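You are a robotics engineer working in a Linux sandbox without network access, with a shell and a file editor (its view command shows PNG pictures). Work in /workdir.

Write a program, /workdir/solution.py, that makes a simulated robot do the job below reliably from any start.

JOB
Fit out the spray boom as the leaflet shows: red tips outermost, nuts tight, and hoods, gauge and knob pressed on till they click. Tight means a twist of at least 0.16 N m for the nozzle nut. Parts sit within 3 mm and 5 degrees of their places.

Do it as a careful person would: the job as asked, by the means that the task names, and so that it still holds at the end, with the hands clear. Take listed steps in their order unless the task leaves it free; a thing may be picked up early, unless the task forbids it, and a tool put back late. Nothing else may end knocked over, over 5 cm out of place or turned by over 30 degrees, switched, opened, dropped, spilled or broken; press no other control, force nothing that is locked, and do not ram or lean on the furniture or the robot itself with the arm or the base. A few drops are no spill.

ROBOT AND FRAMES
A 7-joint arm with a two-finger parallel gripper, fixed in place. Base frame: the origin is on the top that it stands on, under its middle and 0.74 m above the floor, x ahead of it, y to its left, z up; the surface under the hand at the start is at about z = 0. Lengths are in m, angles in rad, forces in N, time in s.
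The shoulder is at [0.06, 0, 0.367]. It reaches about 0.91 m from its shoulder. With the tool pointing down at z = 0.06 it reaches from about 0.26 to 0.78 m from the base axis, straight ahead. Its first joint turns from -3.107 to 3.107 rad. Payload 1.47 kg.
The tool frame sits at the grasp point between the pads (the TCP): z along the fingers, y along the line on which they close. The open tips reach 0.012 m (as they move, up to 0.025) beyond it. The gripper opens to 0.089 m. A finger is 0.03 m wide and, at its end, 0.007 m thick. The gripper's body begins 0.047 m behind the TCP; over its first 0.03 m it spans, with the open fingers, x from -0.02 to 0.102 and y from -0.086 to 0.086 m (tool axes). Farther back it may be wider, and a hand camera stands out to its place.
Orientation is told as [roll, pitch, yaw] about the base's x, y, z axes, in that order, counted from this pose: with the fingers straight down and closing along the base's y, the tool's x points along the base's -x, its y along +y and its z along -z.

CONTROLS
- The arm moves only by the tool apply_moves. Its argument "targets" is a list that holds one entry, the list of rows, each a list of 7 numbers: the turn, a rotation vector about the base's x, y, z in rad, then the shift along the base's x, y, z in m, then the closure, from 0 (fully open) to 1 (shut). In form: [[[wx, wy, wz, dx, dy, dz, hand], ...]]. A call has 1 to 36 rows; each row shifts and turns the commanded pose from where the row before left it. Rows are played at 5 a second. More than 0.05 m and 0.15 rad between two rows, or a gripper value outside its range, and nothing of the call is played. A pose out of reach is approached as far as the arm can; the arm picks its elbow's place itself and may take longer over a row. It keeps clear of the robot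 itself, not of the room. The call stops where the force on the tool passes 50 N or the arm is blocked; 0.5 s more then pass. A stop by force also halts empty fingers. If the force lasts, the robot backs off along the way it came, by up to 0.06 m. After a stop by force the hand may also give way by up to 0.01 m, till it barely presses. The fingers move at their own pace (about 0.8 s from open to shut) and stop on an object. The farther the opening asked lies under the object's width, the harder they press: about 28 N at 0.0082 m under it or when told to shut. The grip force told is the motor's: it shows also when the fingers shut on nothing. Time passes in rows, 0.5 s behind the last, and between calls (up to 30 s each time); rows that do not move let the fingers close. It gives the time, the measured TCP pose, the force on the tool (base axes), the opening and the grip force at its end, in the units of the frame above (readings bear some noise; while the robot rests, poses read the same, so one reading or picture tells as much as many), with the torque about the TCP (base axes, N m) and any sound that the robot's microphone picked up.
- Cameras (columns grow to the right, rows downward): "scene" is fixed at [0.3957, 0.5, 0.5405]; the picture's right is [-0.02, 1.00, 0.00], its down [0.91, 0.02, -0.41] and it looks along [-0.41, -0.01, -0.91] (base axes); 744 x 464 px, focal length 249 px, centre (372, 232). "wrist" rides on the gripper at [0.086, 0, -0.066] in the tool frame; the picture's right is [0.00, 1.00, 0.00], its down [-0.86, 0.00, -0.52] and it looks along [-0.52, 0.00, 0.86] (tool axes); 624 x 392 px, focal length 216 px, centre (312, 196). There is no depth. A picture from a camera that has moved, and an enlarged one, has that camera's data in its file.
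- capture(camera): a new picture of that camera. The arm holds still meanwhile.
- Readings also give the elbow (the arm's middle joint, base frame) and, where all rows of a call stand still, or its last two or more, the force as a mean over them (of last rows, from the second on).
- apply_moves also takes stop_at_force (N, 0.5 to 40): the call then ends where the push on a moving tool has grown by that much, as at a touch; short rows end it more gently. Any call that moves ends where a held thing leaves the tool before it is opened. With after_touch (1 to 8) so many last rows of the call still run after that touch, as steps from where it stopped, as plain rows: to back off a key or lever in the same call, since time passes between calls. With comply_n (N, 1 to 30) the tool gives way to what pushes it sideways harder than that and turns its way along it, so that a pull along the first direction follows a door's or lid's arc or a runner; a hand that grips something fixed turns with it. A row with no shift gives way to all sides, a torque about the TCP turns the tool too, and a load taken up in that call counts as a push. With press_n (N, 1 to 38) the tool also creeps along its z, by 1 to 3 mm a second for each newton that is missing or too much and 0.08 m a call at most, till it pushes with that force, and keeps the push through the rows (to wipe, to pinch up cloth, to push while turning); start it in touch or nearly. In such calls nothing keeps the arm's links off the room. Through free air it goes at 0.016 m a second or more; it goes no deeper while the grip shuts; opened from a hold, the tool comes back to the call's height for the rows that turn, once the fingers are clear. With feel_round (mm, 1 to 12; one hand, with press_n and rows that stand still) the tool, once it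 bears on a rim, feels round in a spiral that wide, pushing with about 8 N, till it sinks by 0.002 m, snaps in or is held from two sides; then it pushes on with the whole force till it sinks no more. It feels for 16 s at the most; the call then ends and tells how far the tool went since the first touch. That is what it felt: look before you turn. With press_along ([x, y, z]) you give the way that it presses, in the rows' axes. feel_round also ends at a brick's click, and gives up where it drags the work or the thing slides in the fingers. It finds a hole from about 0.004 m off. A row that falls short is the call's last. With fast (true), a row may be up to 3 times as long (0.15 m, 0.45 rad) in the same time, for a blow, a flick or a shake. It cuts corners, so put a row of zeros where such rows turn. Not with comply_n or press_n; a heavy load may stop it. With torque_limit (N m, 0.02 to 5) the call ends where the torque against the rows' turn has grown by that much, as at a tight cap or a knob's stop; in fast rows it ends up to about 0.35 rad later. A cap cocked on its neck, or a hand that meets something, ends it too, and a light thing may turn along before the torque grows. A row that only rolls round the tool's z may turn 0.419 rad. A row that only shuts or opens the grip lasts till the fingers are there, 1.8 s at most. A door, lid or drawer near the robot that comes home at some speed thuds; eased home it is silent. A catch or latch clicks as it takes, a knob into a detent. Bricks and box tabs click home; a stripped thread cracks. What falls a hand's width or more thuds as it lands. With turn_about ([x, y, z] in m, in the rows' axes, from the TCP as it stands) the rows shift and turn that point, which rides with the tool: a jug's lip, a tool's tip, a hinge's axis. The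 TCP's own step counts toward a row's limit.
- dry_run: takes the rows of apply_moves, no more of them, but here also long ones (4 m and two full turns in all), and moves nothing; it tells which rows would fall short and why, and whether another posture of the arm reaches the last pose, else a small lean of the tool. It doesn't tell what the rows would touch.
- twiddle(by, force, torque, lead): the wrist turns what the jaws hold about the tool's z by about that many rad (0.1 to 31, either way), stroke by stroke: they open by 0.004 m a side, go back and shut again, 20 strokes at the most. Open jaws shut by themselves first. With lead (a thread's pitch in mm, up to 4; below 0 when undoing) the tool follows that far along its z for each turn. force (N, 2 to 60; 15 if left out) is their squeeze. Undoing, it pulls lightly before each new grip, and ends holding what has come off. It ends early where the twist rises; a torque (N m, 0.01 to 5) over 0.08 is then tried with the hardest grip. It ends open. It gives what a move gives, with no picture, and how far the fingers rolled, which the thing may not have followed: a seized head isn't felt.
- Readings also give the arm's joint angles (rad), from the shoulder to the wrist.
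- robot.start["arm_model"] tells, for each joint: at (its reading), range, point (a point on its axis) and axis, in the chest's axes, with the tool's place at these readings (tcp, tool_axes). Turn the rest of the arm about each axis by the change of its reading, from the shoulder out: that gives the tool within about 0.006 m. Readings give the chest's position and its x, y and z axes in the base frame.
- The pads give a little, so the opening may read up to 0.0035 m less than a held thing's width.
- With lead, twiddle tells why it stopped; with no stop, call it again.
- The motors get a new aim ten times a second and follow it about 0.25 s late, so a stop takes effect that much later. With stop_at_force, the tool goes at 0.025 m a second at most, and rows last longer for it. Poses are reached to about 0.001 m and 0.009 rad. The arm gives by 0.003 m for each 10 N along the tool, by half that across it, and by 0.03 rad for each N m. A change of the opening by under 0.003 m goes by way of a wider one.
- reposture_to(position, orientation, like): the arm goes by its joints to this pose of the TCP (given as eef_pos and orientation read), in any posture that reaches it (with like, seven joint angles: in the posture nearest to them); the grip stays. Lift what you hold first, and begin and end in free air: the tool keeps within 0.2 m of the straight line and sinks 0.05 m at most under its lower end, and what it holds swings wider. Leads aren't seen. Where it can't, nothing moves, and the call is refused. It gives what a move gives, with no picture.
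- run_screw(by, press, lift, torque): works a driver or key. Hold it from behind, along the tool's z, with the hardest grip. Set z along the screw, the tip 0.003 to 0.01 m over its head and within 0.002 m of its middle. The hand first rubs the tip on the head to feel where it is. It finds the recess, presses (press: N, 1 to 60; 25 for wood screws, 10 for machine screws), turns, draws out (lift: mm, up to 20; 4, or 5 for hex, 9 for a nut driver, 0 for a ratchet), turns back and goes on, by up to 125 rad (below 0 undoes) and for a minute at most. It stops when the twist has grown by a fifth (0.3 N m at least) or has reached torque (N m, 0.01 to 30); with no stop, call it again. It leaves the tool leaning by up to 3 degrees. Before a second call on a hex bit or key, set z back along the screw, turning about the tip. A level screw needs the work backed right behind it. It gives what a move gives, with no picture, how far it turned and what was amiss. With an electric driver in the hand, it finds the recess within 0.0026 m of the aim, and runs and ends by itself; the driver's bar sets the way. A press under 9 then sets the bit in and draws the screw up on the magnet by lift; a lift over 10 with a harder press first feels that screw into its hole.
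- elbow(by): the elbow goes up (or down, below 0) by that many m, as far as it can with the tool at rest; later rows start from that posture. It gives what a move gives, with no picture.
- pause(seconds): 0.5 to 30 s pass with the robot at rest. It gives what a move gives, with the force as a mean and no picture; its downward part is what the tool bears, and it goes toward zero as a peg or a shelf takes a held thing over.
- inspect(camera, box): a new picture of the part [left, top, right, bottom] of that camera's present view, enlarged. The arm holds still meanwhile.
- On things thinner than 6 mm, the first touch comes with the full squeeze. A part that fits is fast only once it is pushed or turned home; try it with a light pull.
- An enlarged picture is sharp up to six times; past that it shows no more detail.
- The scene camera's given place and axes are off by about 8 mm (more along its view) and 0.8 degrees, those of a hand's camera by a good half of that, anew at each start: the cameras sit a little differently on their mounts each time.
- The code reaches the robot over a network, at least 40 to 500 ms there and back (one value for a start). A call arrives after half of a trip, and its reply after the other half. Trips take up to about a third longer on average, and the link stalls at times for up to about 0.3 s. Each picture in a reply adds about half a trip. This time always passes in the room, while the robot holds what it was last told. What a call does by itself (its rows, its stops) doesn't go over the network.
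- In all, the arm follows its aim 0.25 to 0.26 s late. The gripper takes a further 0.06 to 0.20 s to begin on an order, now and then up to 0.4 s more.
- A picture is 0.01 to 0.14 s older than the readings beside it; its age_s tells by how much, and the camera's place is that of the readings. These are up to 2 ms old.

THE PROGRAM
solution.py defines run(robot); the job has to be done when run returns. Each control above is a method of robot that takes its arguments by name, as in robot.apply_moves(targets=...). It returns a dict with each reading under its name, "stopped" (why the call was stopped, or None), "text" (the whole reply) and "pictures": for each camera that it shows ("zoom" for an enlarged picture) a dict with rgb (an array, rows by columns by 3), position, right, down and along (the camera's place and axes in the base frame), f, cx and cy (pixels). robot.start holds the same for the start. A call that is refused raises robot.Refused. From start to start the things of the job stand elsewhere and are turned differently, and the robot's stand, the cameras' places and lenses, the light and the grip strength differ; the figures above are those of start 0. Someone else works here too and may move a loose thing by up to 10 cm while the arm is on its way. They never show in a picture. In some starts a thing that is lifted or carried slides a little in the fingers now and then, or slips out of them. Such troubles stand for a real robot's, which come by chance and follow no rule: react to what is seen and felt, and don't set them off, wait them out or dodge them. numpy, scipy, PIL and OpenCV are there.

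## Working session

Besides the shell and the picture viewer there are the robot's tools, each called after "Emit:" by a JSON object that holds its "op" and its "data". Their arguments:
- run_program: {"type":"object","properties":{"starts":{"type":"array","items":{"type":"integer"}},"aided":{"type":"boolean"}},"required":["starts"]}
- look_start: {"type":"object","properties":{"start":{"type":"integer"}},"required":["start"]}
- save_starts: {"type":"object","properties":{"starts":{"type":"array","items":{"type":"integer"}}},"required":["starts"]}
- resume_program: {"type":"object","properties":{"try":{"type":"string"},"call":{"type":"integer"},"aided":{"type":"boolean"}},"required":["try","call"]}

Start 0 reads:
t: 0.0
eef_pos: [0.0311, 0.4586, 0.2979]
orientation: [0.0, 0.0, 0.0]
force: [-0.2, -0.3, -0.1]
wrist_torque: [0.01, 0.04, -0.01]
finger_gap: 0.0888
gripper_force: 0.0
joint angles: [1.531, -0.002, 0.105, 2.131, 0.0, 1.012, -1.508]
elbow: [0.0548, 0.0541, 0.6628]
chest position: [0.0, 0.0, 0.3669]
chest axes: [[1.0, 0.0, 0.0], [0.0, 1.0, 0.0], [0.0, 0.0, 1.0]]
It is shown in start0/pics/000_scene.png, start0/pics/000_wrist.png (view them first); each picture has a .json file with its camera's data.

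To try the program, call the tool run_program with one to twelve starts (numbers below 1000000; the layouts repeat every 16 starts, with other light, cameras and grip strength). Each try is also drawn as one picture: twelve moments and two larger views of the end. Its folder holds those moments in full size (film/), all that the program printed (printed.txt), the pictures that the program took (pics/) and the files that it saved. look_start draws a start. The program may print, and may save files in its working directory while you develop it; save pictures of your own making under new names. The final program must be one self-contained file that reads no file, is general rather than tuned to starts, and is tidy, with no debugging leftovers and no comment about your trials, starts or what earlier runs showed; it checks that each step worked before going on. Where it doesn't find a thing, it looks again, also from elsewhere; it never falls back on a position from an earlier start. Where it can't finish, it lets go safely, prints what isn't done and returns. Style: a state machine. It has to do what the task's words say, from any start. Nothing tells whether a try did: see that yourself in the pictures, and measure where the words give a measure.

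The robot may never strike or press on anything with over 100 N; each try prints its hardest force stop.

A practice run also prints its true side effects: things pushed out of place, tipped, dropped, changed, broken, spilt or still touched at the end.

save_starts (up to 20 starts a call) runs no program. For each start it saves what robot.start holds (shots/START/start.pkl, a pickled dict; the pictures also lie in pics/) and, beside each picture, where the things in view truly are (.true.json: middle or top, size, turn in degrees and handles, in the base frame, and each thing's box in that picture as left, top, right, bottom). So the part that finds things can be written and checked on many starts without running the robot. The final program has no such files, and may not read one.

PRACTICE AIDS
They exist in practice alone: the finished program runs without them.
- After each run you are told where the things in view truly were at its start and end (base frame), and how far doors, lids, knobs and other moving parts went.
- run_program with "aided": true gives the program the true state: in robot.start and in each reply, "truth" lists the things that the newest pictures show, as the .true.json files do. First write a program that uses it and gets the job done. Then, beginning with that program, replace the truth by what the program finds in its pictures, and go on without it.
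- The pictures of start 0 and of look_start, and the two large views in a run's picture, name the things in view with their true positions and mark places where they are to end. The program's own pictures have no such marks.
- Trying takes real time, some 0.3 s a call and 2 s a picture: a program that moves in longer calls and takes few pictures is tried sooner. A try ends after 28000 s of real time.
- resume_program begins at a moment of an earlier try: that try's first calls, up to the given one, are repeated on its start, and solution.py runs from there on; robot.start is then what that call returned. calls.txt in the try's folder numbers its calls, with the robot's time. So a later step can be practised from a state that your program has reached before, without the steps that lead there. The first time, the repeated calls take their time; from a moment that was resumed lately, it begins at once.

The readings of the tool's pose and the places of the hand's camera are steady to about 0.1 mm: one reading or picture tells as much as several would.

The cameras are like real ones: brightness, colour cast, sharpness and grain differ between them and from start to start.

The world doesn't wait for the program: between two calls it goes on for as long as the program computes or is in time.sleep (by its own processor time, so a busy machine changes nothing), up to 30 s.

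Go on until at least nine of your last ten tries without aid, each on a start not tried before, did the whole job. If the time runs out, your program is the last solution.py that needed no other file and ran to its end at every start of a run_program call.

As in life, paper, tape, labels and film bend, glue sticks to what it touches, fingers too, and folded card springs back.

```bash
cd /workdir; ls -laR . | head -50; cat start0/pics/*.json; nproc; free -g
```

```text
.:
total 16
drwxr-xr-x  4 agent agent 4096 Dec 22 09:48 .
drwxr-xr-x 22 root  root  4096 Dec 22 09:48 ..
drwxr-xr-x  2 agent agent 4096 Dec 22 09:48 pics
drwxr-xr-x  3 agent agent 4096 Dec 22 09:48 start0

./pics:
total 8
drwxr-xr-x 2 agent agent 4096 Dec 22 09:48 .
drwxr-xr-x 4 agent agent 4096 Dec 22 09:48 ..

./start0:
total 12
drwxr-xr-x 3 agent agent 4096 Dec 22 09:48 .
drwxr-xr-x 4 agent agent 4096 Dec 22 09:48 ..
drwxr-xr-x 2 agent agent 4096 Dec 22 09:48 pics

./start0/pics:
total 848
drwxr-xr-x 2 agent agent   4096 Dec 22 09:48 .
drwxr-xr-x 3 agent agent   4096 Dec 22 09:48 ..
-rw-r--r-- 1 agent agent    194 Jan  1  1970 000_scene.json
-rw-r--r-- 1 agent agent 520800 Jan  1  1970 000_scene.png
-rw-r--r-- 1 agent agent    198 Jan  1  1970 000_wrist.json
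-rw-r--r-- 1 agent agent 323637 Jan  1  1970 000_wrist.png
{"position": [0.3957, 0.5, 0.5405], "right": [-0.0166, 0.9999, 0.0], "down": [0.9118, 0.0151, -0.4103], "along": [-0.4102, -0.0068, -0.912], "f": 248.8, "cx": 372.0, "cy": 232.0, "age_s": 0.096}{"position": [-0.0551, 0.4582, 0.3637], "right": [-0.0005, 1.0, -0.0019], "down": [0.8559, 0.0014, 0.5171], "along": [0.5171, -0.0014, -0.8559], "f": 215.5, "cx": 312.0, "cy": 196.0, "age_s": 0.047}2
               total        used        free      shared  buff/cache   available
Mem:               3           0           3           0           0           3
Swap:              0           0           0
```

View /workdir/start0/pics/000_scene.png

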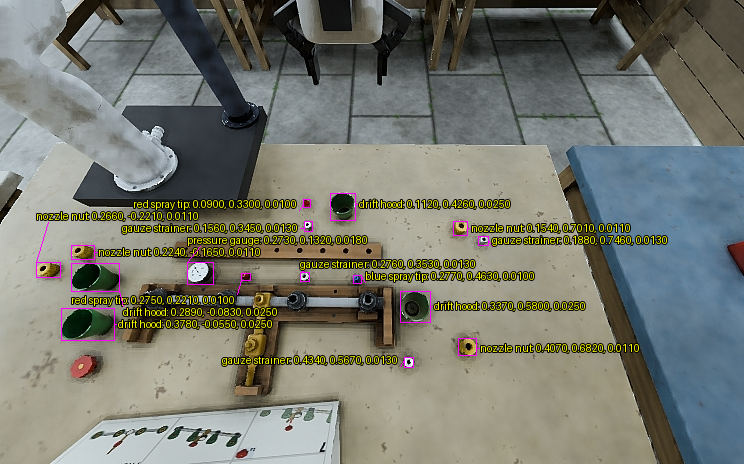

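View /workdir/start0/pics/000_wrist.png

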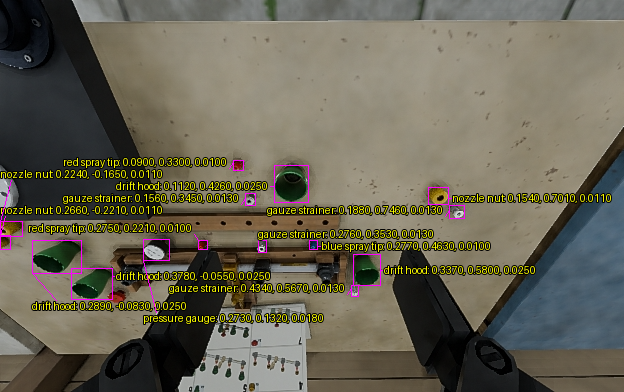

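Emit:
{"op": "save_starts", "data": {"starts": [0,1,2,3,4,5,6,7]}}

```text
shots/0: start.pkl, pics/000_scene.true.json, pics/000_wrist.true.json
shots/1: start.pkl, pics/000_scene.true.json, pics/000_wrist.true.json
shots/2: start.pkl, pics/000_scene.true.json, pics/000_wrist.true.json
shots/3: start.pkl, pics/000_scene.true.json, pics/000_wrist.true.json
shots/4: start.pkl, pics/000_scene.true.json, pics/000_wrist.true.json
shots/5: start.pkl, pics/000_scene.true.json, pics/000_wrist.true.json
shots/6: start.pkl, pics/000_scene.true.json, pics/000_wrist.true.json
shots/7: start.pkl, pics/000_scene.true.json, pics/000_wrist.true.json
```

Emit:
{"op": "look_start", "data": {"start": 1}}

```text
t: 0.0
eef_pos: [0.4581, 0.0665, 0.2642]
orientation: [0.0, 0.0, 0.0]
force: [-0.2, 0.3, 0.2]
wrist_torque: [-0.01, 0.03, 0.01]
finger_gap: 0.0888
gripper_force: 0.0
joint angles: [1.522, -0.51, -1.269, 2.353, -0.572, 1.033, -2.529]
elbow: [0.1012, -0.1308, 0.6305]
chest position: [-0.0001, 0.0, 0.3669]
chest axes: [[1.0, 0.0, 0.0], [0.0, 1.0, 0.0], [0.0, 0.0, 1.0]]
pictures: runs/002_start1/pics/000_scene.png, runs/002_start1/pics/000_wrist.png
```

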